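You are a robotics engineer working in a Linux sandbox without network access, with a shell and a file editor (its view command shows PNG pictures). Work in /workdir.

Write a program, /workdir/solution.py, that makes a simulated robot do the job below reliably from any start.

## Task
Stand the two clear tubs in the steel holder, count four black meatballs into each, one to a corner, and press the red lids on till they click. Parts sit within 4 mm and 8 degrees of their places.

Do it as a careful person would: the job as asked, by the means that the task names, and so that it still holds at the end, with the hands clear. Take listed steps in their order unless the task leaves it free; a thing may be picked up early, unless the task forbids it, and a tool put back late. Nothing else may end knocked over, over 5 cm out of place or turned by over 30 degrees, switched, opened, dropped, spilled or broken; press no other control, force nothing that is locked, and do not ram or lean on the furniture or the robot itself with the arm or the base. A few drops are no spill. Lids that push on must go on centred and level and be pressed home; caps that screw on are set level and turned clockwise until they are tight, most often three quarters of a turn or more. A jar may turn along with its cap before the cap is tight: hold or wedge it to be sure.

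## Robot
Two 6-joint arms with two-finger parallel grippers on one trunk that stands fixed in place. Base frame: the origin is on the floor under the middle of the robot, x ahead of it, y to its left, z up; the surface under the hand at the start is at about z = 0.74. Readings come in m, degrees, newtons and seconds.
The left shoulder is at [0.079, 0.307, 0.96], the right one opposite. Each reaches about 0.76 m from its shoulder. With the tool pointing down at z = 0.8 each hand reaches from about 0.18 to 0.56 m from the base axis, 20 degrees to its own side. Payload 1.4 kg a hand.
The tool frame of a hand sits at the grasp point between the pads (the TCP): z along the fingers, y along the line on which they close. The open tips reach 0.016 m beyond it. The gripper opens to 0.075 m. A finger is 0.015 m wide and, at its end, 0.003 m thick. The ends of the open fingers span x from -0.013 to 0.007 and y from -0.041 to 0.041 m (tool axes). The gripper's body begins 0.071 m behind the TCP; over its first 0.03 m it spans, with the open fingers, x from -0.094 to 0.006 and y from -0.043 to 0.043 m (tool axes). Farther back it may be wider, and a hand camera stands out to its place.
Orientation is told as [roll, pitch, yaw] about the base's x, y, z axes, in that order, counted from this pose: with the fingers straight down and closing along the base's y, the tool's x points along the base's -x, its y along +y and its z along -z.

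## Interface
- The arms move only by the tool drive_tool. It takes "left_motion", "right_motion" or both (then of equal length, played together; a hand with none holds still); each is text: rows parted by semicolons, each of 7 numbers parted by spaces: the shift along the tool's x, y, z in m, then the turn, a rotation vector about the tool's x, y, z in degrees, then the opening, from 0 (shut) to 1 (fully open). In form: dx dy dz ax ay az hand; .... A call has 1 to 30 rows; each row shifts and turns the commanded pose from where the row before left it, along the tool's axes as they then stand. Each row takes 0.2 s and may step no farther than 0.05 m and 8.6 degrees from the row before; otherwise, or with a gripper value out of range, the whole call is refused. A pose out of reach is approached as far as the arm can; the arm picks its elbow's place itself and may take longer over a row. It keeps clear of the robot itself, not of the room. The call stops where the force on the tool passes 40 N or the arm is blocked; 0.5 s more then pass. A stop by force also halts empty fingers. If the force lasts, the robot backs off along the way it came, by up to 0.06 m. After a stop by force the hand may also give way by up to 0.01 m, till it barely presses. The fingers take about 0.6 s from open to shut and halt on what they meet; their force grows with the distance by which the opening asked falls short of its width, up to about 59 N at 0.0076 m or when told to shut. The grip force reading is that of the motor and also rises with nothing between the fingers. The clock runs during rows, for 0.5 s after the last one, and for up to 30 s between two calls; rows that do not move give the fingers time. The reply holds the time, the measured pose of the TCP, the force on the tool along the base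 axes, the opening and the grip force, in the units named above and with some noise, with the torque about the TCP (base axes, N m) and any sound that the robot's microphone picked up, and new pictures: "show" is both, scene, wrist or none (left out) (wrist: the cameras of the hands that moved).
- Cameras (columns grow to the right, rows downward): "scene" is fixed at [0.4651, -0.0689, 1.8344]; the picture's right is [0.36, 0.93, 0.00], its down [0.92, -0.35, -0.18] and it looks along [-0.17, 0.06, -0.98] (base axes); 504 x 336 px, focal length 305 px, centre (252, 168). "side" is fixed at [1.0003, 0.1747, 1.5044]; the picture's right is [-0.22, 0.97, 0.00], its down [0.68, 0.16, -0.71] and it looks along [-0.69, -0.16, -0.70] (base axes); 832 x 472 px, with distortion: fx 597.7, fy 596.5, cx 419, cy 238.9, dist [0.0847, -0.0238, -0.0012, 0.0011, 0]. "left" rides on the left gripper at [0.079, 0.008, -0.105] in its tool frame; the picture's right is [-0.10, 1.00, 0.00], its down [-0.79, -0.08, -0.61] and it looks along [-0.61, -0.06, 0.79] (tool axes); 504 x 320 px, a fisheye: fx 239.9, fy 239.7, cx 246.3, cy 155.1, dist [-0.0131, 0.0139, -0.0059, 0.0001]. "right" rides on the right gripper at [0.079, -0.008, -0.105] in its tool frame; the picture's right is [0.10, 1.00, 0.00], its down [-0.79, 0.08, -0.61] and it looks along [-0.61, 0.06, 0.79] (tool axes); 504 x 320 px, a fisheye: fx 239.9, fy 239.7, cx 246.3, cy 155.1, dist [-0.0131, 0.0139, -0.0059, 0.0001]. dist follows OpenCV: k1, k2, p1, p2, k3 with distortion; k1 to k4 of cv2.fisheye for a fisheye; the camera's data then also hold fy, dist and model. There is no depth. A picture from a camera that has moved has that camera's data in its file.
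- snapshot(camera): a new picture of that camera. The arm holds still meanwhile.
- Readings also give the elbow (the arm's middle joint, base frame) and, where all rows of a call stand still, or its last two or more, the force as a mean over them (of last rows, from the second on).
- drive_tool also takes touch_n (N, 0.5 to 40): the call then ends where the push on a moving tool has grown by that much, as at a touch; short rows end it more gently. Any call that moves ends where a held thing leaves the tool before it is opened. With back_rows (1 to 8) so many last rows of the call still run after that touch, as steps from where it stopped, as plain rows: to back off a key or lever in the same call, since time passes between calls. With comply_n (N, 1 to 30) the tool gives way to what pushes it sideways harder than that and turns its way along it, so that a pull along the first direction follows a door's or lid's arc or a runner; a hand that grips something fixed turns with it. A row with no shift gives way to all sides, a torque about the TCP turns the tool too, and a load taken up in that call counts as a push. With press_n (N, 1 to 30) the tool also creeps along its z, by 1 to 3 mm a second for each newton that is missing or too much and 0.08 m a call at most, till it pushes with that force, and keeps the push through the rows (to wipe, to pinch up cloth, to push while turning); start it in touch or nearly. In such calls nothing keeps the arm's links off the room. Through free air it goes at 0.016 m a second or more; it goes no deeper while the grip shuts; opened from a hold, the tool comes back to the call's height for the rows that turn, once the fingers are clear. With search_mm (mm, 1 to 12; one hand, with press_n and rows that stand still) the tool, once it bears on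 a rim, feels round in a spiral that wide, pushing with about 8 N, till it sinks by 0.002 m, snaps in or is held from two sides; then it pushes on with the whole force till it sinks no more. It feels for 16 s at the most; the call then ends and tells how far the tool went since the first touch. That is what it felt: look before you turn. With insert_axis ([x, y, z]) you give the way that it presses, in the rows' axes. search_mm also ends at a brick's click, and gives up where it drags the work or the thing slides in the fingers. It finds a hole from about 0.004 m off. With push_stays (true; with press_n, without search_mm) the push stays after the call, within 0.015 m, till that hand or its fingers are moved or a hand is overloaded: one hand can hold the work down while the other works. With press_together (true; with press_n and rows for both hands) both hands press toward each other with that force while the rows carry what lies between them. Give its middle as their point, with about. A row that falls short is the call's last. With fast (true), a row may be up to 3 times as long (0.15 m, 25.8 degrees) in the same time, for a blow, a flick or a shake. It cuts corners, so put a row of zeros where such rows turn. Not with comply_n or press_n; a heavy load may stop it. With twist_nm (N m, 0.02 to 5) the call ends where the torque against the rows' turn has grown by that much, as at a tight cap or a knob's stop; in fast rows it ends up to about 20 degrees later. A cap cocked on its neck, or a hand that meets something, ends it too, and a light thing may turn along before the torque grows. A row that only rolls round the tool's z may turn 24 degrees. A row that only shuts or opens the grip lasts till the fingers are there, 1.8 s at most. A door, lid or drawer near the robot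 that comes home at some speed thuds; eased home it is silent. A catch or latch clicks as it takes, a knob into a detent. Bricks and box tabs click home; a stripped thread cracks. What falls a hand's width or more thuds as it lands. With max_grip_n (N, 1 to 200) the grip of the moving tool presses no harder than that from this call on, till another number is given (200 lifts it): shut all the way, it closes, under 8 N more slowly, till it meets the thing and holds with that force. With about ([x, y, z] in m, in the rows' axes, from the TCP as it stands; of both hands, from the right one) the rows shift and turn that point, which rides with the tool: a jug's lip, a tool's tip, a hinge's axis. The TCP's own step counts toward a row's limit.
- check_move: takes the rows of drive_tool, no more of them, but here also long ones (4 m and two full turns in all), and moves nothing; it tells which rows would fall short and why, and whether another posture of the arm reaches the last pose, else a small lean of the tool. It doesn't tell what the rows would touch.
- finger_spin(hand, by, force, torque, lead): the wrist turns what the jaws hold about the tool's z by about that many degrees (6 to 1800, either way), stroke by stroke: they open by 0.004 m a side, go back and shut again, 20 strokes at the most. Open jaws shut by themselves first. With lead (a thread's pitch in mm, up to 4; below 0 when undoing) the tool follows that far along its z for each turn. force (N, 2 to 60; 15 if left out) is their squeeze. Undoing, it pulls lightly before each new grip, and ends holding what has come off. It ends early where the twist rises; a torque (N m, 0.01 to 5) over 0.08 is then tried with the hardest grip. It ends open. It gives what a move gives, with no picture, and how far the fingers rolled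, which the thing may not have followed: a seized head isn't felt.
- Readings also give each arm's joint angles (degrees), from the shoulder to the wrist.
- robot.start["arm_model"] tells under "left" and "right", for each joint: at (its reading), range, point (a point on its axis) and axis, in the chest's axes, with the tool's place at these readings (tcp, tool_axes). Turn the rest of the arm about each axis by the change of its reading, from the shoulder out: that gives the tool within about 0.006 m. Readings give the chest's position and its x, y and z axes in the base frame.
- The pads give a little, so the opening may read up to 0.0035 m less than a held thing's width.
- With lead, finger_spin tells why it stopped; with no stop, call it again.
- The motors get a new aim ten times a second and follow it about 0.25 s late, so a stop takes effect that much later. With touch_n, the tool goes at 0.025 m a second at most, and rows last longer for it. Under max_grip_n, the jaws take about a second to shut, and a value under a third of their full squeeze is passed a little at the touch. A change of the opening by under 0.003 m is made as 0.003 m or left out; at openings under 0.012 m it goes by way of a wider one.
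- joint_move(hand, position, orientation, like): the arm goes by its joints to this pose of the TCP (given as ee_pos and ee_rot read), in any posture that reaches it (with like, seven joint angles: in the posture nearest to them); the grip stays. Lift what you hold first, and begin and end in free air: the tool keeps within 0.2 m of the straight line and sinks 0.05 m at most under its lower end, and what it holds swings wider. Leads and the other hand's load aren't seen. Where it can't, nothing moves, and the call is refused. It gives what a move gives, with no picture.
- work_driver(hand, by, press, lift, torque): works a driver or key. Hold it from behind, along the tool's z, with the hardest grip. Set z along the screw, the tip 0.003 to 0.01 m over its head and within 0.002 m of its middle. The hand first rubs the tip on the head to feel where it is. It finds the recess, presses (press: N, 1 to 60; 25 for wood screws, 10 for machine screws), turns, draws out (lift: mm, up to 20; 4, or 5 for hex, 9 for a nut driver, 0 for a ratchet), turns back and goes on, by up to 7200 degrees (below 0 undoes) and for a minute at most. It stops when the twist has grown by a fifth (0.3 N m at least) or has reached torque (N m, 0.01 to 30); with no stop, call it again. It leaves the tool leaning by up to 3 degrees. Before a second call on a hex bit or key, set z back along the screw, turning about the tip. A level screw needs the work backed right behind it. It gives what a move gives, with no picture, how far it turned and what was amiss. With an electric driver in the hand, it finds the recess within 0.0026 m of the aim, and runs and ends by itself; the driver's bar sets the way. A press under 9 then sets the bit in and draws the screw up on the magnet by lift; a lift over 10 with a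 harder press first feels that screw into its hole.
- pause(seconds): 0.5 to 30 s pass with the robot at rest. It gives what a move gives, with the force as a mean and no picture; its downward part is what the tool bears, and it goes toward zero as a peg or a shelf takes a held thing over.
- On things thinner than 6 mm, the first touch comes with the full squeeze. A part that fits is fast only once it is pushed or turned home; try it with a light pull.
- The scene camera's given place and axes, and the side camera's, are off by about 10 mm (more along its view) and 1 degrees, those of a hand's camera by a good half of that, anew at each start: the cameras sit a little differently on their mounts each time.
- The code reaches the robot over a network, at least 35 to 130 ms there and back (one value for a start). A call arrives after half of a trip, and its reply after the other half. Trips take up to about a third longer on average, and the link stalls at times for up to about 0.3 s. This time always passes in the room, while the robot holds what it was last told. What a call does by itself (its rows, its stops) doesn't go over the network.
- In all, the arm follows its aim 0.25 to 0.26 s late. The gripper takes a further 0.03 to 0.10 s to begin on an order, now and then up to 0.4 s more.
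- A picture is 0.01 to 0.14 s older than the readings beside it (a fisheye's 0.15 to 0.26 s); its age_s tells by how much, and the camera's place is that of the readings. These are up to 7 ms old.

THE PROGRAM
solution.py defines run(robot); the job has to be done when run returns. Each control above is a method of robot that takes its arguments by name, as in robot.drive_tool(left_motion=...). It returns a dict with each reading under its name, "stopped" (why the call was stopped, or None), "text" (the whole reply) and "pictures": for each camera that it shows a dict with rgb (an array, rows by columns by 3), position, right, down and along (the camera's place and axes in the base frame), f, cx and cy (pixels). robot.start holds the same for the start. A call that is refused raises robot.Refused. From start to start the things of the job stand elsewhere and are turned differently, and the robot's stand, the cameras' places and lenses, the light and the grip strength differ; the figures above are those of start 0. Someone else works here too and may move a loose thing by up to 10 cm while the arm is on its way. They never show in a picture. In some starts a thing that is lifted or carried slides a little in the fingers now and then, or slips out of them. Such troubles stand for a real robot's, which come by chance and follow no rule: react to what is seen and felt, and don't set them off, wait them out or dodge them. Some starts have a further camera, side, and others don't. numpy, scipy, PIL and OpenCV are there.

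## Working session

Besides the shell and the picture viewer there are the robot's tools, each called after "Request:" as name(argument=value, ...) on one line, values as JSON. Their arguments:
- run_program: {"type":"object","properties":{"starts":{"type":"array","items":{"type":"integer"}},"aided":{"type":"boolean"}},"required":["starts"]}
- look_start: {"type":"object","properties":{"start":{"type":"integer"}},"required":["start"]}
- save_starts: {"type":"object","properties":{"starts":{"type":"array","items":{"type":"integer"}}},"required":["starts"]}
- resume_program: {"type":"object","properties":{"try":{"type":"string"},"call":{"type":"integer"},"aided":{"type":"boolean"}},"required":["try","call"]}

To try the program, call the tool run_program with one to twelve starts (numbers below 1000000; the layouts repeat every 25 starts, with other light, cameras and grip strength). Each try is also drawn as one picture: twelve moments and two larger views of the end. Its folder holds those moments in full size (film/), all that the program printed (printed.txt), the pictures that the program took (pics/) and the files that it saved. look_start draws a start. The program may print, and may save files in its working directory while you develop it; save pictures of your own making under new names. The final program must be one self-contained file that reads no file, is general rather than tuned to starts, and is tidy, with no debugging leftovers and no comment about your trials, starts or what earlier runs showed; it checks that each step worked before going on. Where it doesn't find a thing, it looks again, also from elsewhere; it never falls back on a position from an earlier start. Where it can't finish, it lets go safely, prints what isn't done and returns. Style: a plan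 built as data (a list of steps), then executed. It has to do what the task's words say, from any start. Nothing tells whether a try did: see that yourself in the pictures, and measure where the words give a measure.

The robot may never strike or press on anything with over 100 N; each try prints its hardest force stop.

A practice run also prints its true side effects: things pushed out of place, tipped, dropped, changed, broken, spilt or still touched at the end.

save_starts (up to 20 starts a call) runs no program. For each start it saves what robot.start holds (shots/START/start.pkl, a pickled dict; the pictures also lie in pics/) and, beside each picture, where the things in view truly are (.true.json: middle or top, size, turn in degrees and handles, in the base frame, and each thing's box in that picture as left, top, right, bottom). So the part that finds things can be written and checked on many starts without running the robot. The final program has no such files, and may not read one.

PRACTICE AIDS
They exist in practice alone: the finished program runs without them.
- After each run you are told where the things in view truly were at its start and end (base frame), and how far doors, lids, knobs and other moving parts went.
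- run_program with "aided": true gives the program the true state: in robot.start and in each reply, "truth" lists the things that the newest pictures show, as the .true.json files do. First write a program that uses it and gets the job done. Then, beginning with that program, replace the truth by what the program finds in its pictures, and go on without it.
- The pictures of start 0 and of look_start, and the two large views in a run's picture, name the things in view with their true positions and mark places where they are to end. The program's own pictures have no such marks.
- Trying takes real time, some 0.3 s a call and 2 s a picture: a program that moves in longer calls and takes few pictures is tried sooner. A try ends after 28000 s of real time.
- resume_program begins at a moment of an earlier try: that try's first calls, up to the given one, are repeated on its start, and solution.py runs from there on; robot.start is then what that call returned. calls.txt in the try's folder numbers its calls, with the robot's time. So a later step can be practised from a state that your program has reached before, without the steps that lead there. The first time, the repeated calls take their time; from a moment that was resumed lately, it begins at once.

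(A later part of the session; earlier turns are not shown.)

Request:
run_program(starts=[700,702,706,709,712,716], aided=true)

```text
start 700: the program ran to its end; ended at 1062 s after 316 calls; force stops 0; side effects: none; picture: runs/026_start700/film.png
truly, at the start (base frame, m): portion tub middle [0.395, 0.074, 0.767], turned 52.0 degrees; boiled meatball middle [0.646, -0.038, 0.752], turned 147.0 degrees; boiled meatball middle [0.471, -0.305, 0.763], turned -178.0 degrees; boiled meatball middle [0.646, -0.226, 0.752], turned 27.0 degrees; boiled meatball middle [0.494, -0.205, 0.764], turned -42.0 degrees; portion tub middle [0.343, -0.032, 0.767], turned -135.0 degrees; boiled meatball middle [0.578, -0.142, 0.764], turned 3.0 degrees; boiled meatball middle [0.534, 0.025, 0.763], turned -45.0 degrees; boiled meatball middle [0.564, -0.204, 0.764], turned -167.0 degrees; boiled meatball middle [0.529, -0.237, 0.764], turned -33.0 degrees; tub lid middle [0.292, -0.139, 0.762], turned -135.0 degrees; tub lid middle [0.346, -0.232, 0.762], turned -113.0 degrees; grey work board middle [0.442, -0.117, 0.753], turned -135.0 degrees; tub holder middle [0.465, -0.083, 0.759], turned -135.0 degrees
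truly, at the end (base frame, m): portion tub middle [0.506, -0.054, 0.775], turned 45.0 degrees; boiled meatball middle [0.438, -0.145, 0.773], turned -86.0 degrees; boiled meatball middle [0.528, -0.055, 0.773], turned 1.0 degrees; boiled meatball middle [0.439, -0.101, 0.772], turned 42.0 degrees; boiled meatball middle [0.461, -0.122, 0.773], turned -28.0 degrees; portion tub middle [0.438, -0.122, 0.775], turned -135.0 degrees; boiled meatball middle [0.506, -0.079, 0.773], turned 4.0 degrees; boiled meatball middle [0.414, -0.123, 0.773], turned -68.0 degrees; boiled meatball middle [0.484, -0.056, 0.773], turned -153.0 degrees; boiled meatball middle [0.505, -0.032, 0.773], turned -4.0 degrees; tub lid middle [0.506, -0.054, 0.798], turned -135.0 degrees; tub lid middle [0.438, -0.122, 0.798], turned -134.0 degrees
put ball 4 into tub 2: the ball is not where it was seen

start 702: the program ran to its end; ended at 589 s after 203 calls; force stops 0; side effects: none; picture: runs/026_start702/film.png
truly, at the start (base frame, m): portion tub middle [0.431, 0.109, 0.767], turned -141.0 degrees; boiled meatball middle [0.569, -0.066, 0.764], turned -20.0 degrees; boiled meatball middle [0.445, -0.263, 0.763], turned -174.0 degrees; boiled meatball middle [0.495, -0.134, 0.764], turned -96.0 degrees; boiled meatball middle [0.459, -0.169, 0.764], turned -42.0 degrees; portion tub middle [0.289, 0.033, 0.767], turned 158.0 degrees; boiled meatball middle [0.623, -0.095, 0.764], turned -103.0 degrees; boiled meatball middle [0.563, -0.131, 0.764], turned 78.0 degrees; boiled meatball middle [0.528, -0.168, 0.764], turned -167.0 degrees; boiled meatball middle [0.494, -0.201, 0.764], turned -33.0 degrees; tub lid middle [0.257, -0.104, 0.762], turned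 -135.0 degrees; tub lid middle [0.349, -0.196, 0.762], turned -135.0 degrees; grey work board middle [0.407, -0.081, 0.753], turned -135.0 degrees; tub holder middle [0.429, -0.047, 0.759], turned -135.0 degrees; red t-shirt middle [0.632, 0.148, 0.784], its own corners (two of the hem, then the upper outer ends) [[0.572, 0.076, 0.743], [0.626, 0.169, 0.742], [0.667, 0.0, 0.752], [0.541, 0.141, 0.741]], the middle of its top edge [0.733, 0.203, 0.745], 12% lying open
truly, at the end (base frame, m): portion tub middle [0.402, -0.087, 0.775], turned -135.0 degrees; boiled meatball middle [0.402, -0.067, 0.773], turned -5.0 degrees; boiled meatball middle [0.468, -0.04, 0.773], turned -146.0 degrees; boiled meatball middle [0.448, -0.018, 0.773], turned -81.0 degrees; boiled meatball middle [0.379, -0.088, 0.773], turned -27.0 degrees; portion tub middle [0.469, -0.018, 0.775], turned 45.0 degrees; boiled meatball middle [0.401, -0.11, 0.773], turned -88.0 degrees; boiled meatball middle [0.425, -0.088, 0.773], turned 78.0 degrees; boiled meatball middle [0.491, -0.019, 0.773], turned -136.0 degrees; boiled meatball middle [0.469, 0.003, 0.773], turned -2.0 degrees; tub lid middle [0.402, -0.087, 0.798], turned -135.0 degrees; tub lid middle [0.469, -0.018, 0.798], turned -136.0 degrees

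start 706: the program ran to its end; ended at 567 s after 215 calls; force stops 0; side effects: none; picture: runs/026_start706/film.png
truly, at the start (base frame, m): portion tub middle [0.35, 0.046, 0.767], turned -135.0 degrees; boiled meatball middle [0.456, 0.057, 0.753], turned -30.0 degrees; boiled meatball middle [0.357, 0.126, 0.763], turned 47.0 degrees; boiled meatball middle [0.389, -0.305, 0.763], turned -145.0 degrees; boiled meatball middle [0.424, -0.205, 0.764], turned -42.0 degrees; portion tub middle [0.272, -0.032, 0.767], turned -135.0 degrees; boiled meatball middle [0.513, -0.026, 0.763], turned -45.0 degrees; boiled meatball middle [0.508, -0.119, 0.764], turned -13.0 degrees; boiled meatball middle [0.485, -0.168, 0.764], turned 158.0 degrees; boiled meatball middle [0.458, -0.237, 0.764], turned -33.0 degrees; tub lid middle [0.221, -0.139, 0.762], turned -135.0 degrees; tub lid middle [0.271, -0.233, 0.762], turned 11.0 degrees; tub holder middle [0.394, -0.083, 0.759], turned -135.0 degrees; grey work board middle [0.371, -0.117, 0.753], turned -135.0 degrees; red t-shirt middle [0.597, 0.112, 0.784], its own corners (two of the hem, then the upper outer ends) [[0.536, 0.04, 0.743], [0.591, 0.133, 0.742], [0.631, -0.036, 0.752], [0.506, 0.106, 0.741]], the middle of its top edge [0.698, 0.168, 0.745], 12% lying open
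truly, at the end (base frame, m): portion tub middle [0.434, -0.055, 0.775], turned -135.0 degrees; boiled meatball middle [0.365, -0.145, 0.773], turned -37.0 degrees; boiled meatball middle [0.434, -0.078, 0.773], turned 15.0 degrees; boiled meatball middle [0.389, -0.123, 0.773], turned -114.0 degrees; boiled meatball middle [0.345, -0.123, 0.773], turned -23.0 degrees; portion tub middle [0.367, -0.123, 0.775], turned -135.0 degrees; boiled meatball middle [0.366, -0.102, 0.773], turned -43.0 degrees; boiled meatball middle [0.413, -0.055, 0.773], turned 1.0 degrees; boiled meatball middle [0.459, -0.054, 0.773], turned 174.0 degrees; boiled meatball middle [0.434, -0.032, 0.773], turned -1.0 degrees; tub lid middle [0.434, -0.055, 0.798], turned -135.0 degrees; tub lid middle [0.367, -0.123, 0.798], turned 45.0 degrees

start 709: the program ran to its end; ended at 656 s after 239 calls; force stops 0; side effects: none; picture: runs/026_start709/film.png
truly, at the start (base frame, m): portion tub middle [0.385, 0.081, 0.767], turned -135.0 degrees; boiled meatball middle [0.42, 0.188, 0.753], turned -50.0 degrees; boiled meatball middle [0.579, 0.038, 0.753], turned -82.0 degrees; boiled meatball middle [0.446, 0.115, 0.763], turned 32.0 degrees; boiled meatball middle [0.396, -0.293, 0.763], turned 70.0 degrees; portion tub middle [0.334, 0.011, 0.767], turned 142.0 degrees; boiled meatball middle [0.599, -0.094, 0.764], turned 158.0 degrees; boiled meatball middle [0.318, -0.139, 0.763], turned -66.0 degrees; boiled meatball middle [0.518, -0.092, 0.764], turned 144.0 degrees; boiled meatball middle [0.494, -0.201, 0.764], turned -33.0 degrees; tub lid middle [0.257, -0.104, 0.762], turned -135.0 degrees; tub lid middle [0.377, -0.206, 0.762], turned 127.0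 degrees; grey work board middle [0.407, -0.081, 0.753], turned -135.0 degrees; tub holder middle [0.429, -0.047, 0.759], turned -135.0 degrees; red t-shirt middle [0.632, 0.148, 0.784], its own corners (two of the hem, then the upper outer ends) [[0.572, 0.076, 0.743], [0.626, 0.169, 0.742], [0.667, 0.0, 0.752], [0.541, 0.141, 0.741]], the middle of its top edge [0.733, 0.203, 0.745], 12% lying open
truly, at the end (base frame, m): portion tub middle [0.402, -0.087, 0.775], turned -135.0 degrees; boiled meatball middle [0.402, -0.062, 0.773], turned -82.0 degrees; boiled meatball middle [0.403, -0.11, 0.773], turned -90.0 degrees; boiled meatball middle [0.38, -0.088, 0.773], turned 112.0 degrees; boiled meatball middle [0.47, 0.003, 0.773], turned 99.0 degrees; portion tub middle [0.47, -0.019, 0.775], turned 135.0 degrees; boiled meatball middle [0.424, -0.087, 0.773], turned 173.0 degrees; boiled meatball middle [0.448, -0.019, 0.773], turned -65.0 degrees; boiled meatball middle [0.471, -0.041, 0.773], turned 146.0 degrees; boiled meatball middle [0.492, -0.02, 0.773], turned -78.0 degrees; tub lid middle [0.47, -0.019, 0.798], turned -135.0 degrees; tub lid middle [0.402, -0.087, 0.798], turned 136.0 degrees

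start 712: the program ran to its end; ended at 727 s after 273 calls; force stops 0; side effects: none; picture: runs/026_start712/film.png
truly, at the start (base frame, m): portion tub middle [0.344, 0.082, 0.767], turned -143.0 degrees; boiled meatball middle [0.549, -0.028, 0.753], turned -116.0 degrees; boiled meatball middle [0.496, -0.138, 0.764], turned 6.0 degrees; boiled meatball middle [0.639, -0.096, 0.751], turned 55.0 degrees; boiled meatball middle [0.424, -0.205, 0.764], turned -42.0 degrees; portion tub middle [0.272, -0.032, 0.767], turned -135.0 degrees; boiled meatball middle [0.476, 0.017, 0.763], turned -41.0 degrees; boiled meatball middle [0.551, -0.168, 0.764], turned 129.0 degrees; boiled meatball middle [0.372, -0.274, 0.763], turned -36.0 degrees; boiled meatball middle [0.458, -0.237, 0.764], turned -33.0 degrees; tub lid middle [0.221, -0.139, 0.762], turned -135.0 degrees; tub lid middle [0.286, -0.24, 0.762], turned 120.0 degrees; grey work board middle [0.371, -0.117, 0.753], turned -135.0 degrees; tub holder middle [0.394, -0.083, 0.759], turned -135.0 degrees; red t-shirt middle [0.597, 0.112, 0.784], its own corners (two of the hem, then the upper outer ends) [[0.536, 0.04, 0.743], [0.591, 0.133, 0.742], [0.631, -0.036, 0.752], [0.506, 0.106, 0.741]], the middle of its top edge [0.698, 0.168, 0.745], 12% lying open
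truly, at the end (base frame, m): portion tub middle [0.435, -0.055, 0.775], turned -135.0 degrees; boiled meatball middle [0.364, -0.1, 0.773], turned -117.0 degrees; boiled meatball middle [0.411, -0.055, 0.773], turned 19.0 degrees; boiled meatball middle [0.366, -0.145, 0.771], turned 37.0 degrees; boiled meatball middle [0.388, -0.124, 0.773], turned -26.0 degrees; portion tub middle [0.365, -0.124, 0.775], turned -135.0 degrees; boiled meatball middle [0.435, -0.079, 0.773], turned -49.0 degrees; boiled meatball middle [0.343, -0.123, 0.773], turned 146.0 degrees; boiled meatball middle [0.435, -0.03, 0.773], turned 10.0 degrees; boiled meatball middle [0.458, -0.055, 0.773], turned -52.0 degrees; tub lid middle [0.365, -0.124, 0.798], turned 135.0 degrees; tub lid middle [0.435, -0.055, 0.798], turned 135.0 degrees
see that 2 balls sit in the corners of tub 1: a ball lies off its place
see that 2 balls sit in the corners of tub 1: a ball lies off its place
press the lid onto tub 2: the right hand does not get to its place
press the lid onto tub 2: the right hand does not get to its place
press the lid onto tub 2: the right hand does not get to its place

start 716: the program ran to its end; ended at 623 s after 215 calls; force stops 0; side effects: none; picture: runs/026_start716/film.png
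truly, at the start (base frame, m): portion tub middle [0.418, 0.102, 0.767], turned 137.0 degrees; boiled meatball middle [0.569, -0.066, 0.764], turned -20.0 degrees; boiled meatball middle [0.502, 0.092, 0.753], turned 5.0 degrees; boiled meatball middle [0.336, 0.073, 0.763], turned -113.0 degrees; boiled meatball middle [0.434, -0.289, 0.763], turned 164.0 degrees; portion tub middle [0.308, 0.003, 0.767], turned -135.0 degrees; boiled meatball middle [0.595, -0.119, 0.764], turned -76.0 degrees; boiled meatball middle [0.388, -0.257, 0.763], turned -97.0 degrees; boiled meatball middle [0.528, -0.168, 0.764], turned -167.0 degrees; boiled meatball middle [0.494, -0.201, 0.764], turned -33.0 degrees; tub lid middle [0.257, -0.104, 0.762], turned -135.0 degrees; tub lid middle [0.349, -0.196, 0.762], turned -135.0 degrees; grey work board middle [0.407, -0.081, 0.753], turned -135.0 degrees; tub holder middle [0.429, -0.047, 0.759], turned -135.0 degrees; red t-shirt middle [0.632, 0.148, 0.784], its own corners (two of the hem, then the upper outer ends) [[0.572, 0.076, 0.743], [0.626, 0.169, 0.742], [0.667, 0.0, 0.752], [0.541, 0.141, 0.741]], the middle of its top edge [0.733, 0.203, 0.745], 12% lying open
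truly, at the end (base frame, m): portion tub middle [0.402, -0.087, 0.775], turned 135.0 degrees; boiled meatball middle [0.381, -0.089, 0.773], turned -6.0 degrees; boiled meatball middle [0.401, -0.066, 0.773], turned -26.0 degrees; boiled meatball middle [0.492, -0.02, 0.773], turned -114.0 degrees; boiled meatball middle [0.471, -0.042, 0.773], turned -166.0 degrees; portion tub middle [0.47, -0.019, 0.775], turned -135.0 degrees; boiled meatball middle [0.403, -0.109, 0.772], turned -83.0 degrees; boiled meatball middle [0.425, -0.088, 0.773], turned -80.0 degrees; boiled meatball middle [0.448, -0.02, 0.773], turned -152.0 degrees; boiled meatball middle [0.471, 0.003, 0.773], turned 147.0 degrees; tub lid middle [0.402, -0.087, 0.798], turned -135.0 degrees; tub lid middle [0.47, -0.019, 0.798], turned -135.0 degrees
```

```bash
cd /workdir; ls; ls src dev; wc -l src/*; python dev/ends.py 26; grep -E "wide|MOVED" runs/026*/notes.txt | head -20
```

```text
dev
notes.txt
pics
runs
shots
solution.py
src
start0
dev:
arm_err.py
ballf.npy
ballset.py
cache.py
capture.py
cmdx.py
core.py
creep.py
data.py
drops.py
e1.py
e2.py
e3.py
ed.py
ends.py
fit0.py
fit_fingers.py
fit_shelf.py
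fit_station.py
fit_tub.py
fixed.pkl
fric.py
geo.py
jt.py
jt2.py
jt3.py
jt4.py
lay.py
lidlog.py
lint.py
mk
mkexp.py
p4.py
p5.py
poke.py
poses.py
rd.py
seatset.py
show.py
smoke.py
spreads.py
spreads2.py
state.py
t1.py
t_ball.py
t_ball2.py
t_ball3.py
t_ball4.py
t_ballfine.py
t_far.py
t_filter.py
t_find.py
t_first.py
t_gone.py
t_hard.py
t_lidhold.py
t_lidhold2.py
t_m5.py
t_meas.py
t_meas2.py
t_meas3.py
t_meas4.py
t_plan.py
t_rib.py
t_rib2.py
t_rib3.py
t_rib4.py
t_roll.py
t_route.py
t_seat.py
t_spread.py
t_steep.py
t_stock.py
t_tub.py
t_tub2.py
t_tubpos.py
t_wide.py
tr.py
tubset.py
unpoke.py
v1.py
v2.py
v3.py
v4.py
v5.py
views.pkl
x1.py
x2.py
x3.py
x4.py
x5.py
xaim.py
xfar.py
xhead.py
xlib.py
xlid.py
xlog.py
xnoside.py
xresume.py

src:
10_geometry.py
20_sizes.py
30_view.py
40_models.py
50_find.py
60_arm.py
70_bench.py
80_moves.py
90_job.py
    98 src/10_geometry.py
    30 src/20_sizes.py
   224 src/30_view.py
   131 src/40_models.py
   300 src/50_find.py
   357 src/60_arm.py
   247 src/70_bench.py
   225 src/80_moves.py
   635 src/90_job.py
  2247 total
026_start700 -1.2 +2.4 -2.1 -1.2 +0.4 -1.9 +0.4 +1.7
026_start702 -2.6 +1.1 +1.1 +1.1 -1.2 -1.6 -1.2 -1.6
026_start706 +0.4 -1.6 +2.6 +0.4 -2.1 -0.6 -0.6 -1.9
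026_start709 +2.4 +1.1 -1.2 -0.6 -0.6 -0.6 -1.2 -1.2
026_start712 +1.4 +1.4 +2.4 +0.4 +1.7 -1.9 +0.4 -1.2
026_start716 -2.6 -1.9 -1.2 +1.1 -1.2 +1.1 -1.2 -1.2
48 [1.2 1.9 2.4 2.5 2.6 2.6] mean [-0.05 -0.19]
max axis [1.  1.  1.  1.  1.  1.  1.  1.  1.  1.7 1.7 1.7 1.7 1.7 2.4]
[{'name': 'boiled meatball', 'centre': [0.381, -0.089, 0.773], 'size': [0.028, 0.028, 0.026], 'yaw': -6.0, 'tilt': 0, 'foot_top_z': [0.76, 0.786]}, {'name': 'boiled meatball', 'centre': [0.401, -0.066, 0.773], 'size': [0.028, 0.028, 0.026], 'yaw': -26.0, 'tilt': 52, 'foot_top_z': [0.749, 0.796]}, {'name': 'boiled meatball', 'centre': [0.492, -0.02, 0.773], 'size': [0.028, 0.028, 0.026], 'yaw': -114.0, 'tilt': 0, 'foot_top_z': [0.76, 0.786]}]
[{'name': 'portion tub', 'centre': [0.402, -0.087, 0.775], 'size': [0.067, 0.067, 0.034], 'yaw': 135.0, 'tilt': 0, 'foot_top_z': [0.758, 0.792]}]
runs/026_start700/notes.txt:[74]   wide 0.67 sc 123 was 0.67 sc 122
runs/026_start700/notes.txt:[79]   wide 0.66 sc 85 was 0.66 sc 84
runs/026_start700/notes.txt:[170]   wide 0.56 sc 39 was 0.56 sc 37
runs/026_start700/notes.txt:[209] MOVED red t-shirt [-3.  3. -1.] None
runs/026_start700/notes.txt:[258]   wide 0.66 sc 49 was 0.62 sc 44
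runs/026_start700/notes.txt:[262]   wide 0.62 sc 48 was 0.63 sc 48
runs/026_start712/notes.txt:[160]   wide 0.65 sc 40 was 0.66 sc 40
runs/026_start712/notes.txt:[171]   wide 0.65 sc 58 was 0.67 sc 54
runs/026_start712/notes.txt:[172]   wide 0.60 sc 57 was 0.59 sc 53
runs/026_start712/notes.txt:[176]   wide 0.69 sc 74 was 0.65 sc 66
runs/026_start712/notes.txt:[187]   wide None was None
runs/026_start712/notes.txt:[188]   wide None was None
runs/026_start712/notes.txt:[189]   wide 0.64 sc 27 was 0.61 sc 25
runs/026_start716/notes.txt:[151]   wide None was None
runs/026_start716/notes.txt:[152]   wide None was None
runs/026_start716/notes.txt:[171]   wide 0.62 sc 40 was 0.63 sc 40
```

```bash
cd /workdir; grep -nE "=====|PRINT|>>" runs/026_start712/notes.txt | tail -50
```

```text
1:[0] ===== find the things cpu 0
5:[8] ===== stand tub 1 in the holder cpu 11
56:[34] ===== stand tub 2 in the holder cpu 20
94:[54] ===== put ball 1 into tub 1 cpu 24
123:[67] ===== put ball 2 into tub 1 cpu 32
152:[81] ===== see that 2 balls sit in the corners of tub 1 cpu 39
171:[92] PRINT see that 2 balls sit in the corners of tub 1: a ball lies off its place
172:[92] ===== see that 2 balls sit in the corners of tub 1 cpu 42
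189:[101] PRINT see that 2 balls sit in the corners of tub 1: a ball lies off its place
190:[101] ===== see that 2 balls sit in the corners of tub 1 cpu 44
207:[110] ===== put ball 3 into tub 1 cpu 46
236:[123] ===== put ball 4 into tub 1 cpu 53
265:[135] ===== see that 4 balls sit in the corners of tub 1 cpu 60
282:[144] ===== put ball 1 into tub 2 cpu 62
311:[157] ===== put ball 2 into tub 2 cpu 68
341:[169] ===== put ball 3 into tub 2 cpu 76
373:[185] ===== put ball 4 into tub 2 cpu 83
430:[213] ===== count the balls in tub 1 once more cpu 94
435:[214] ===== press the lid onto tub 1 cpu 96
462:[227]    >> None ['heard: snap']
466:[230] ===== count the balls in tub 2 once more cpu 101
471:[231] ===== press the lid onto tub 2 cpu 102
481:[236]    >> None ["right hand out of reach, approached as far as the arm can: row 24 (row 24: the arm would meet the robot's body; short by 0.005 m and 2.0 degrees)"]
483:[236] PRINT press the lid onto tub 2: the right hand does not get to its place
484:[236] ===== press the lid onto tub 2 cpu 104
494:[243]    >> None ["right hand out of reach, approached as far as the arm can: row 24 (row 24: the arm would meet the robot's body; short by 0.003 m and 1.0 degrees)"]
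496:[243] PRINT press the lid onto tub 2: the right hand does not get to its place
497:[243] ===== press the lid onto tub 2 cpu 105
507:[250]    >> None ["right hand out of reach, approached as far as the arm can: row 23 (row 23: the arm would meet the robot's body; short by 0.007 m and 2.0 degrees)"]
509:[250] PRINT press the lid onto tub 2: the right hand does not get to its place
510:[250] ===== press the lid onto tub 2 cpu 107
537:[266]    >> None ['heard: snap']
```

```bash
cd /workdir; cat src/10_geometry.py src/20_sizes.py src/60_arm.py
```

```text
import itertools
from collections import namedtuple

import cv2
import numpy as np
from scipy import ndimage
from scipy.spatial.transform import Rotation

DEG = np.pi / 180
UP = np.array([0.0, 0.0, 1.0])
TOOL_DOWN = np.diag([-1.0, 1.0, -1.0])


# ---------------------------------------------------------------- rigid motions

def pose(rot=None, at=(0, 0, 0)):
    out = np.eye(4)
    if rot is not None:
        out[:3, :3] = rot
    out[:3, 3] = at
    return out


def turn(vector):
    return cv2.Rodrigues(np.asarray(vector, float))[0]


def turn_of(rot):
    return Rotation.from_matrix(rot).as_rotvec()


def flat(x, y, z, yaw=0.0):
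    return pose(turn([0, 0, yaw]), (x, y, z))


def inverse(t):
    return pose(t[:3, :3].T, -t[:3, :3].T @ t[:3, 3])


def apply(t, points):
    return np.asarray(points, float) @ t[:3, :3].T + t[:3, 3]


def nudge(six):
    """The small motion [shift, rotation vector] as a pose."""
    return pose(turn(six[3:]), six[:3])


def six_of(t):
    return np.r_[t[:3, 3], turn_of(t[:3, :3])]


def carry_over(t):
    """Maps a small motion given in the axes of frame t to the same motion in the outer frame."""
    rot = t[:3, :3]
    return np.block([[rot, np.cross(t[:3, 3], rot.T).T], [np.zeros((3, 3)), rot]])


def tolerance(shift, rise, tilt, yaw):
    """The sizes of a small motion, given in metres and degrees."""
    return np.array([shift, shift, rise, tilt * DEG, tilt * DEG, yaw * DEG])


def spread(shift, rise, tilt, yaw):
    """The covariance of a small motion of about these sizes."""
    return np.diag(tolerance(shift, rise, tilt, yaw) ** 2)


def yaw_of(t):
    return np.arctan2(t[1, 0], t[0, 0])


def tilt_of(t):
    return np.arccos(np.clip(t[2, 2], -1, 1))


def wrap(angle, period=2 * np.pi):
    return (angle + period / 2) % period - period / 2


def unit(v):
    return v / (np.linalg.norm(v, axis=-1, keepdims=True) + 1e-12)


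def proper(axes):
    """The rotation whose columns are nearest to the three given axes."""
    u, _, vt = np.linalg.svd(np.array(axes, float).T)
    return u @ vt


def quarters(where):
    return np.array([where @ flat(0, 0, 0, k * np.pi / 2) for k in range(4)])


def square(cx, cy, half_x, half_y, z):
    return np.array([[cx + sx * half_x, cy + sy * half_y, z] for sx, sy in ((1, -1), (1, 1), (-1, 1), (-1, -1))])


# ---------------------------------------------------------------- sizes of the things, in metres
# The station frame lies on the board under the middle of the holder as it is first seen: x along the holder,
# y from its label to the tray. Rectangles are given as middle x, y and half sizes.

TABLE_HEIGHT = 0.74
BOARD_THICKNESS = 0.010
BOARD = (0.0405, 0.0075, 0.170, 0.190)
TRAY = (-0.0104, 0.1335, 0.1135, 0.0576)
TRAY_RIM, TRAY_WALL, TRAY_FLOOR = 0.0163, 0.007, 0.001
PLATE = (0.0, 0.0, 0.095, 0.0525)
PLATE_TOP = 0.0076
LABEL = (0.0, -0.0423, 0.0451, 0.0075)
POCKETS = ((-0.048, 0.0085), (0.048, 0.0085))
POCKET_OUTER, POCKET_INNER, POCKET_RIM = 0.038, 0.036, 0.018
WORK_RANGE = 0.36                               # how far from the middle of the board things are looked for

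# A tub's and a lid's frame lies in the middle of its underside, a ball's in its centre.
TUB_HALF, TUB_HEIGHT, TUB_WALL, TUB_RIB = 0.0338, 0.0336, 0.0016, 0.0038
LID_HALF, LID_PLATE, LID_HEIGHT, KNOB_RADIUS = 0.036, 0.0088, 0.0247, 0.011
BALL_RADIUS, BALL_REST = 0.0137, 0.013
CORNERS = tuple((sx * 0.016, sy * 0.016) for sx, sy in ((-1, 1), (1, -1), (-1, -1), (1, 1)))

# A finger's outline in tool axes, y counted outward from its pad: front edge from the tip up, then the back edge.
FINGER_FRONT = np.array([[6.0, 2.3, 16.0], [6.1, 7.3, -12.0], [6.0, 23.6, -50.9], [6.0, 25.5, -64.0]]) / 1000
FINGER_BACK = np.array([[-5.6, 0.0, 16.0], [-56.2, 2.3, -42.5]]) / 1000
RACK = np.array([[7.6, -33.0, -64.6], [8.1, -11.5, -64.7]]) / 1000
FULL_OPENING = 0.075
SHELF = (0.05, 0.0, 0.125, 0.43), 0.81, 0.872   # the beam that carries the arms, in the base frame


# ---------------------------------------------------------------- the arms

JOINTS = [0, 1, 3, 4, 5, 6]                     # the third of the seven readings is a dummy
ROW_SHIFT, ROW_TURN, MOST_ROWS = 0.048, 8.3 * DEG, 30
FELL_SHORT = "fell short"
PLAY = 0.2 * DEG                                # half the slack between a motor and its link
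# A joint trails its command by its droop and its friction, and creeps no finer than in steps of its slip.
DROOP = np.radians([0, -0.32, -0.2, -0.05, 0, 0])
FRICTION = np.radians([0.33, 1.53, 1.03, 1.12, 0.88, 0.85])
FRICTION_BY_LOAD = np.radians([0, 0.11, 0.15, 0, 0, 0])
SLIP = np.radians([0.22, 0.5, 0.45, 0.35, 0.25, 0.35])
STIFFNESS = np.array([80.0, 80, 80, 10, 10, 10])    # N m a radian
FIRST_DOUBT = np.diag(np.square(np.r_[np.array([1.2, 2, 2, 2.5, 1.5, 3.5]) * DEG, np.full(6, 0.07 * DEG),
                                      np.array([0, 0.12, 0.25, 0.8, 1.5, 0]) * DEG, 0.018, 0.018, 0.004, 1.5 * DEG]))


class Chain:
    """The nominal kinematics of an arm, in the base frame, for many sets of joint angles at once."""

    def __init__(self, model, chest):
        self.zero = np.radians(model["at"])[JOINTS]
        self.low, self.high = np.radians(model["range"])[JOINTS].T
        self.points = apply(chest, model["point"])[JOINTS]
        self.axes = unit(np.array(model["axis"])[JOINTS] @ chest[:3, :3].T)
        self.tool = chest @ pose(proper(model["tool_axes"]), model["tcp"])
        upper, fore = unit(np.diff(self.points[1:4], axis=0))
        self.low[2] = max(self.low[2], self.zero[2] - np.arccos(upper @ fore) + 8 * DEG)    # never quite stretched

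    def forward(self, angles):
        """Tool poses, Jacobians (shift of the TCP, turn) and points on the joint axes."""
        change = np.atleast_2d(angles) - self.zero
        link = np.tile(np.eye(4), (len(change), 1, 1))
        axes, points = np.zeros((2, len(change), 6, 3))
        for j, (axis, point) in enumerate(zip(self.axes, self.points)):
            axes[:, j], points[:, j] = link[:, :3, :3] @ axis, link[:, :3, :3] @ point + link[:, :3, 3]
            skew, angle = np.cross(np.eye(3), axis), change[:, j, None, None]
            step = np.tile(np.eye(4), (len(change), 1, 1))
            step[:, :3, :3] += np.sin(angle) * skew + (1 - np.cos(angle)) * (skew @ skew)
            step[:, :3, 3] = point - step[:, :3, :3] @ point
            link = link @ step
        tools = link @ self.tool
        slopes = np.concatenate([np.cross(axes, tools[:, None, :3, 3] - points), axes], 2).transpose(0, 2, 1)
        return tools, slopes, points

    def seed(self, goals):
        """Joint angles near those that reach the goals with the elbow up."""
        wrist = goals[:, :3, 3] - 0.045 * goals[:, :3, 0] - 0.17 * goals[:, :3, 2] - self.points[0]
        bearing = np.arctan2(wrist[:, 1], wrist[:, 0])
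        angles = np.tile(np.radians([0.0, 40, 75, 55, 90, 0]), (len(goals), 1))
        angles[:, 0] = bearing * self.axes[0, 2]
        tools, slopes, _ = self.forward(angles)
        lacking = np.cross(tools[:, :3, 1], goals[:, :3, 1])
        angles[:, 5] = np.arctan2((lacking * slopes[:, 3:, 5]).sum(1), (tools[:, :3, 1] * goals[:, :3, 1]).sum(1))
        return angles

    def solve(self, goals, angles=None):
        """Joint angles for the goals, and whether each is met."""
        angles = self.seed(goals) if angles is None else np.tile(angles, (len(goals), 1))
        for _ in range(25):
            tools, slopes, _ = self.forward(angles)
            error = np.c_[goals[:, :3, 3] - tools[:, :3, 3],
                          Rotation.from_matrix(goals[:, :3, :3] @ tools[:, :3, :3].transpose(0, 2, 1)).as_rotvec()]
            if np.abs(error).max() < 2e-6:
                break
            back = slopes.transpose(0, 2, 1)
            step = np.linalg.solve(back @ slopes + 2e-5 * np.eye(6), back @ error[..., None])[..., 0]
            angles = angles + step / np.maximum(1, np.abs(step).max(1, keepdims=True) / 0.35)
            angles[:, 2] = np.maximum(angles[:, 2], self.low[2])
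        return angles, np.abs(error).max(1) < 1e-3

    def weight_torques(self, angles):
        """Roughly what the arm's own weight loads each joint with, in N m."""
        tools, slopes, points = self.forward(angles)
        masses = ((1, points[:, 1:3].mean(1), 14.0), (2, points[:, 2:4].mean(1), 10.0), (3, points[:, 4], 5.0),
                  (5, (tools @ [-0.04, 0, -0.11, 1])[:, :3], 9.0))
        torques = np.zeros((len(tools), 6))
        for last, centre, weight in masses:
            moment = np.cross(centre[:, None] - points, -weight * UP)
            torques[:, :last + 1] += (moment * slopes[:, 3:].transpose(0, 2, 1)).sum(-1)[:, :last + 1]
        return torques - [0, 9.0, 4.8, 0.4, 0, 0]


class Arm:
    """One arm. It learns from its camera where it truly is, and leads its joints against their friction.

    Poses are those of the real fingers, in the station frame. The learnt errors are, for each joint, an offset,
    a share of slack and a give under weight, and last a shift and turn of the station itself.
    """

    def __init__(self, robot, hand):
        self.robot, self.hand = robot, hand
        start = robot.start
        self.chain = Chain(start["arm_model"][hand], pose(proper(start["chest axes"]), start["chest position"]))
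        self.station, self.local = np.eye(4), np.eye(4)
        self.errors = np.r_[np.zeros(6), -PLAY * np.array([1, 0.2, 0, 1, 1, 1]), np.zeros(10)]
        self.error_doubt = FIRST_DOUBT
        self.slack, self.droop, self.more_friction = np.zeros(6), DROOP, np.zeros(6)
        self.stubborn = np.zeros(6)             # the further lead for joints that did not stir when last asked to
        self.shunned = []                       # postures in which the present step has gone wrong
        self.clicked, self.stopped, self.synced = False, None, False
        self.read(start)
        self.command = self.angles
        self.grip = min(self.opening / FULL_OPENING, 1.0)
        self.mount = inverse(self.told) @ View(start["pictures"][hand]).told
        self.held, self.hold, self.ready = None, None, False

    def read(self, reply):
        self.reply = reply
        rot = Rotation.from_euler("xyz", reply[self.hand + "_ee_rot"], degrees=True).as_matrix() @ TOOL_DOWN
        self.told = pose(rot, reply[self.hand + "_ee_pos"])
        coarse = np.radians(reply[self.hand + "_joint angles"])[JOINTS]
        tools, slopes, _ = self.chain.forward(coarse)
        slope = slopes[0, :3]
        gain = slope.T @ np.linalg.inv(slope @ slope.T + 0.01 * np.eye(3))
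        self.angles = coarse + gain @ (self.told[:3, 3] - tools[0, :3, 3])
        self.opening = reply[self.hand + "_gripper_width"]
        self.force = self.station[:3, :3].T @ reply[self.hand + "_wrist_force"]
        self.clicked |= any(sound in str(reply.get("heard")) for sound in ("click", "snap"))

    # ---- where the hand truly is

    def frame(self):
        """The base frame as seen from the station."""
        return self.local @ flat(*self.errors[18:]) @ inverse(self.station)

    def bend(self, angles, slack):
        """How far the links stand from their motors' readings."""
        return self.errors[:6] + self.errors[6:12] * slack + self.errors[12:18] * self.chain.weight_torques(angles)[0]

    def links(self):
        return self.angles + self.bend(self.angles, self.slack)

    def tools(self, links):
        return self.frame() @ self.chain.forward(links)[0]

    @property
    def pose(self):
        return self.tools(self.links())[0]

    def shoulder(self):
        return apply(self.frame(), self.chain.points[1])

    def slopes(self):
        """How each joint shifts and turns the TCP, along the station's axes."""
        return np.kron(np.eye(2), self.frame()[:3, :3]) @ self.chain.forward(self.links())[1][0]

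    def reach(self, goals, near=None):
        """Link angles for the goals, and how far each stays inside the joints' ranges (below 0: out of reach)."""
        links, met = self.chain.solve(inverse(self.frame()) @ np.array(goals).reshape(-1, 4, 4), near)
        motors = links - self.errors[:6]
        room = np.minimum(motors - self.chain.low, self.chain.high - motors).min(1)
        return links, np.where(met, room, -1.0)

    def spheres(self, links, opening, load=()):
        """Centres and radii of spheres that enclose the hand, its load and the forearm, in each of these postures."""
        tools, _, points = self.chain.forward(links)
        hand = np.array([*hand_spheres(opening, self.mount[:3, 3]), *load])
        forearm = np.linspace(points[:, 2], points[:, 3], 6, axis=1)
        centres = np.concatenate([hand[:, :3] @ tools[:, :3, :3].transpose(0, 2, 1) + tools[:, None, :3, 3],
                                  forearm, points[:, 4:5]], 1)
        return apply(self.frame(), centres), np.r_[hand[:, 3], np.full(7, 0.05)]

    def view(self, unsure=0.0):
        """What the hand's camera shows now, placed by the arm's readings; so much of the first doubt comes back."""
        self.error_doubt = self.error_doubt + unsure * FIRST_DOUBT
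        if self.hand not in self.reply.get("pictures", ()):
            self.send([], 1, show="wrist")
        view = View(self.reply["pictures"][self.hand])
        view.free = gripper_mask(view, self.mount, self.opening)
        self.local = np.eye(4)
        joints = carry_over(pose(None, self.pose[:3, 3]))
        stray = joints @ spread(0.0011, 0.0009, 0.28, 0.22) @ joints.T
        joints = joints @ self.slopes()
        self.error_slopes = np.c_[joints, joints * self.slack, joints * self.chain.weight_torques(self.angles),
                                  np.eye(6)[:, [0, 1, 2, 5]]]
        view.pose = self.pose @ self.mount
        view.doubt = self.error_slopes @ self.error_doubt @ self.error_slopes.T + stray
        return view

    def learn_place(self, view, fit):
        """Corrects the newest view, and what is known of the arm, by a fit of the station's edges."""
        info, wrong = fit.info / 2, six_of(inverse(view.pose @ fit.pose))
        gain = self.error_doubt @ self.error_slopes.T @ np.linalg.solve(np.eye(6) + info @ view.doubt, info)
        self.errors = self.errors + gain @ wrong
        self.error_doubt = self.error_doubt - gain @ self.error_slopes @ self.error_doubt
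        view.pose, view.doubt = inverse(fit.pose), 2 * fit.doubt
        self.local = view.pose @ inverse(self.pose @ self.mount)

    def find_mount(self):
        """Finds how the camera really sits on the hand from the outline of the fingers at two openings."""
        seen, to_tool = inverse(self.mount), carry_over(self.mount)
        doubt = to_tool @ spread(0.004, 0.0075, 0.4, 0.4) @ to_tool.T
        info, pull, found = np.linalg.inv(doubt), np.zeros(6), 0
        for opening in (0.03, FULL_OPENING):
            self.set_fingers(opening, show="wrist")
            view = self.view()
            fit = fit_edges(view, lambda eye: gripper_edges(self.hand, self.opening), seen, doubt, mask=view.lens)
            if fit.support > 0.6:
                info, pull, found = info + fit.info, pull + fit.pull, found + 1
        if found == 2:
            self.mount = inverse(seen @ nudge(np.linalg.solve(info, pull)))
        return found == 2

    # ---- moving

    def friction(self, angles):
        return FRICTION + self.more_friction + FRICTION_BY_LOAD * self.chain.weight_torques(angles)[0]

    def sync(self):
        """The robot never tells its commanded pose: makes it a known one, that in which the arm stands without strain."""
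        self.command = np.clip(self.angles + self.droop, self.chain.low, self.chain.high)
        tool = self.chain.forward(self.command)[0][0]
        angles = Rotation.from_matrix(tool[:3, :3] @ TOOL_DOWN.T).as_euler("xyz", degrees=True)
        try:
            self.read(self.robot.joint_move(hand=self.hand, position=tool[:3, 3].tolist(), orientation=angles.tolist(),
                                            like=np.insert(self.command / DEG, 2, 0).tolist()))
            self.synced = True
        except self.robot.Refused:
            self.synced = False

    def send(self, commands, still=0, **options):
        """Drives through the commanded joint angles, then stands for some rows; tells why it stopped, if it did."""
        commands = np.clip(np.reshape(commands, (-1, 6)), self.chain.low - 2 * DEG, self.chain.high)
        rows, tools = [], self.chain.forward([self.command, *commands])[0]
        for before, after in zip(tools, tools[1:]):
            step = six_of(inverse(before) @ after)
            parts = int(max(np.linalg.norm(step[:3]) / ROW_SHIFT, np.linalg.norm(step[3:]) / ROW_TURN)) + 1
            for k in range(parts):
                rows.append(np.r_[turn(-step[3:] * k / parts) @ step[:3], step[3:] / DEG] / parts)
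        rows += [np.zeros(6)] * still
        for first in range(0, len(rows), MOST_ROWS):
            text = "; ".join(" ".join(f"{v:.6f}" for v in (*row, self.grip)) for row in rows[first:first + MOST_ROWS])
            now = {key: value for key, value in options.items() if key != "show" or first + MOST_ROWS >= len(rows)}
            self.read(self.robot.drive_tool(**{self.hand + "_motion": text}, **now))
            self.stopped = self.reply["stopped"] or (FELL_SHORT if "out of reach" in self.reply["text"] else None)
            if self.stopped:
                break
        if len(commands):
            self.command = commands[-1]
        if self.stopped or "press_n" in options or len(commands) and not self.synced:
            self.sync()
        return self.stopped

    def follow(self, path, free=True, show=False):
        """Takes the links through the given angles, one set a row.

        A move through free air ends with the strain taken off the joints, which would else creep on.
        """
        start, friction = self.angles, self.friction(self.angles)
        heading = np.clip((self.command - start - self.droop) / friction, -0.75, 0.75)
        last, slack, commands, run = self.links(), self.slack, [], np.zeros(6)
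        for links in path:
            moving = np.abs(links - last) > 0.03 * DEG
            way = np.where(moving, np.sign(links - last), heading)
            run = np.where(way * heading > 0, run, 0) + np.abs(links - last) * moving
            slack, last = np.where(moving, way, slack), np.where(moving, links, last)
            if not commands and np.abs(way - heading).max() > 0.5:
                commands.append(start + self.droop + 0.85 * friction * way)
            heading, rest = way, last - self.bend(last, slack) + self.droop
            commands.append(rest + self.friction(last) * way)
        extra = self.stubborn * (self.stubborn * heading > 0) * (run > 0)
        aim = commands.pop() + extra
        stopped = self.send(commands + [aim] * 3 + [aim, rest] * free, **({"show": "wrist"} if show else {}))
        gone = self.angles - start
        self.slack = np.where(run > 1.0 * DEG, slack, np.clip(self.slack + gone / PLAY, -1, 1))
        stuck = free * (np.abs(gone) < 0.1 * DEG) * (run < 1.5 * DEG)
        self.stubborn = np.where(run > 0, stuck * np.clip(extra + 0.6 * SLIP * heading, -3 * SLIP, 3 * SLIP), self.stubborn)
        if free and not stopped and np.linalg.norm(self.force) < 9:
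            self.learn_lag(aim, heading, run > 0, np.abs(gone) > SLIP)
        return stopped

    def learn_lag(self, aim, heading, driven, moved):
        """A joint that has just moved trails its aim by its droop and friction; learns both from what is left over."""
        extra = aim - self.angles - self.droop - self.friction(self.angles) * heading
        extra = np.clip(extra, -2 * SLIP, 2 * SLIP) * (driven & (moved | (extra * heading > 1.5 * SLIP)))
        self.droop = np.clip(self.droop + 0.15 * extra, DROOP - 0.6 * DEG, DROOP + 0.6 * DEG)
        self.more_friction = np.clip(self.more_friction + 0.08 * extra * heading, -0.25 * FRICTION, 0.25 * FRICTION)

    def lifted(self, links, height):
        """A posture with the hand this much higher: straight up where the arm reaches, else swung up from the shoulder."""
        higher, room = self.reach(pose(None, height * UP) @ self.tools(links), links)
        if room[0] > 6 * DEG:
            return higher[0]
        return links + np.eye(6)[1] * height / self.chain.forward(links)[1][0, 2, 1]

    def line(self, start, goal, speed):
        """Link angles, one set a row, that take the hand straight from the posture start toward the goal, as far as it reaches."""
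        origin = self.tools(start)[0]
        shift, rotation = goal[:3, 3] - origin[:3, 3], turn_of(goal[:3, :3] @ origin[:3, :3].T)
        shares = eased(max(np.linalg.norm(shift) / speed, np.linalg.norm(rotation) / (25 * DEG)))
        links, room = self.reach([pose(turn(s * rotation) @ origin[:3, :3], origin[:3, 3] + s * shift) for s in shares], start)
        count = np.cumprod(room > -1.5 * DEG).sum()
        return links[:count] if count else start[None]

    def arc(self, start, end):
        """Link angles, one set a row, that take all joints evenly from one posture to another."""
        tools = self.tools(np.linspace(start, end, 9))
        steps = np.array([six_of(inverse(a) @ b) for a, b in zip(tools, tools[1:])])
        shift, rotation = np.linalg.norm(steps.reshape(-1, 2, 3), axis=2).sum(0)
        return start + np.outer(eased(max(shift / 0.14, rotation / (36 * DEG))), end - start)

    def glide(self, goal, speed=0.08, **options):
        return self.follow(self.line(self.links(), goal, speed), **options)

    def miss(self, goal):
        """The shift and turn that would bring the hand to the goal, along the station's axes."""
        now = self.pose
        return np.r_[goal[:3, 3] - now[:3, 3], turn_of(goal[:3, :3] @ now[:3, :3].T)]

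    def trim(self, goal, within, tries=7):
        """Brings the hand within the six tolerances of the goal, stirring as few joints as will do; tells whether it is."""
        nearest, reachable = np.inf, self.reach(goal, self.links())[1][0] > -1 * DEG
        for left in range(tries * reachable, -1, -1):
            miss, slopes = self.miss(goal) / within, self.slopes() / within[:, None]
            nearest = min(nearest, np.abs(miss).max())
            if nearest < 1 or np.abs(miss).max() > 2 * nearest + 2 or not left:
                break
            choices = []
            for chosen in np.array(list(itertools.product((0, 1), repeat=6)))[1:]:
                part = slopes * chosen
                step = np.linalg.solve(part.T @ part + np.eye(6) * (0.3 / DEG) ** 2, part.T @ miss)
                least = SLIP - np.abs(self.errors[6:12] * (np.sign(step) - self.slack))
                step = np.sign(step) * np.maximum(np.abs(step), np.maximum(least, 0.05 * DEG)) * chosen
                choices.append((np.sum((miss - slopes @ step) ** 2) + np.sum((0.42 * SLIP * part) ** 2), step))
            step = min(choices, key=lambda choice: choice[0])[1]
            rows = 1 + int(np.abs(step).max() / (1.2 * DEG))
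            if self.follow(np.linspace(self.links(), self.links() + step, rows + 1)[1:]):
                return False
        return np.abs(miss).max() < 1

    def push(self, goal, force, rows=4):
        """Aims the soft joints so far past the goal that the hand, once held up there, pushes with this force."""
        links = self.reach(goal, self.links())[0][0]
        torques = self.slopes()[:3].T @ force
        aim = links - self.bend(links, self.slack) + self.droop + torques / STIFFNESS + self.friction(links) * np.tanh(torques / STIFFNESS / FRICTION)
        return self.send(np.linspace(self.command, aim, rows + 1)[1:], 2)

    def press(self, force):
        """Lets the robot itself bear straight down with this force for a while."""
        return self.send([], 15, press_n=force, insert_axis=(-self.told[2, :3]).tolist())

    def relax(self):
        """Takes all strain off the joints, so that the hand neither pushes nor springs when it lets go."""
        return self.send(np.linspace(self.command, self.angles + self.droop, 3)[1:])

    def set_fingers(self, opening, force=200, **options):
        self.grip = float(np.clip(opening / FULL_OPENING, 0, 1))
        self.send([], 2, max_grip_n=force, **options)


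def eased(seconds):
    """The share of a move that is done after each row, gentle at its start and at its end."""
    rows = int(seconds / 0.2 + 1.8)
    speeds = np.minimum(1, np.minimum((np.arange(rows) + 1) / 1.5, (rows - np.arange(rows)) / 2.5))
    return np.cumsum(speeds) / speeds.sum()
```

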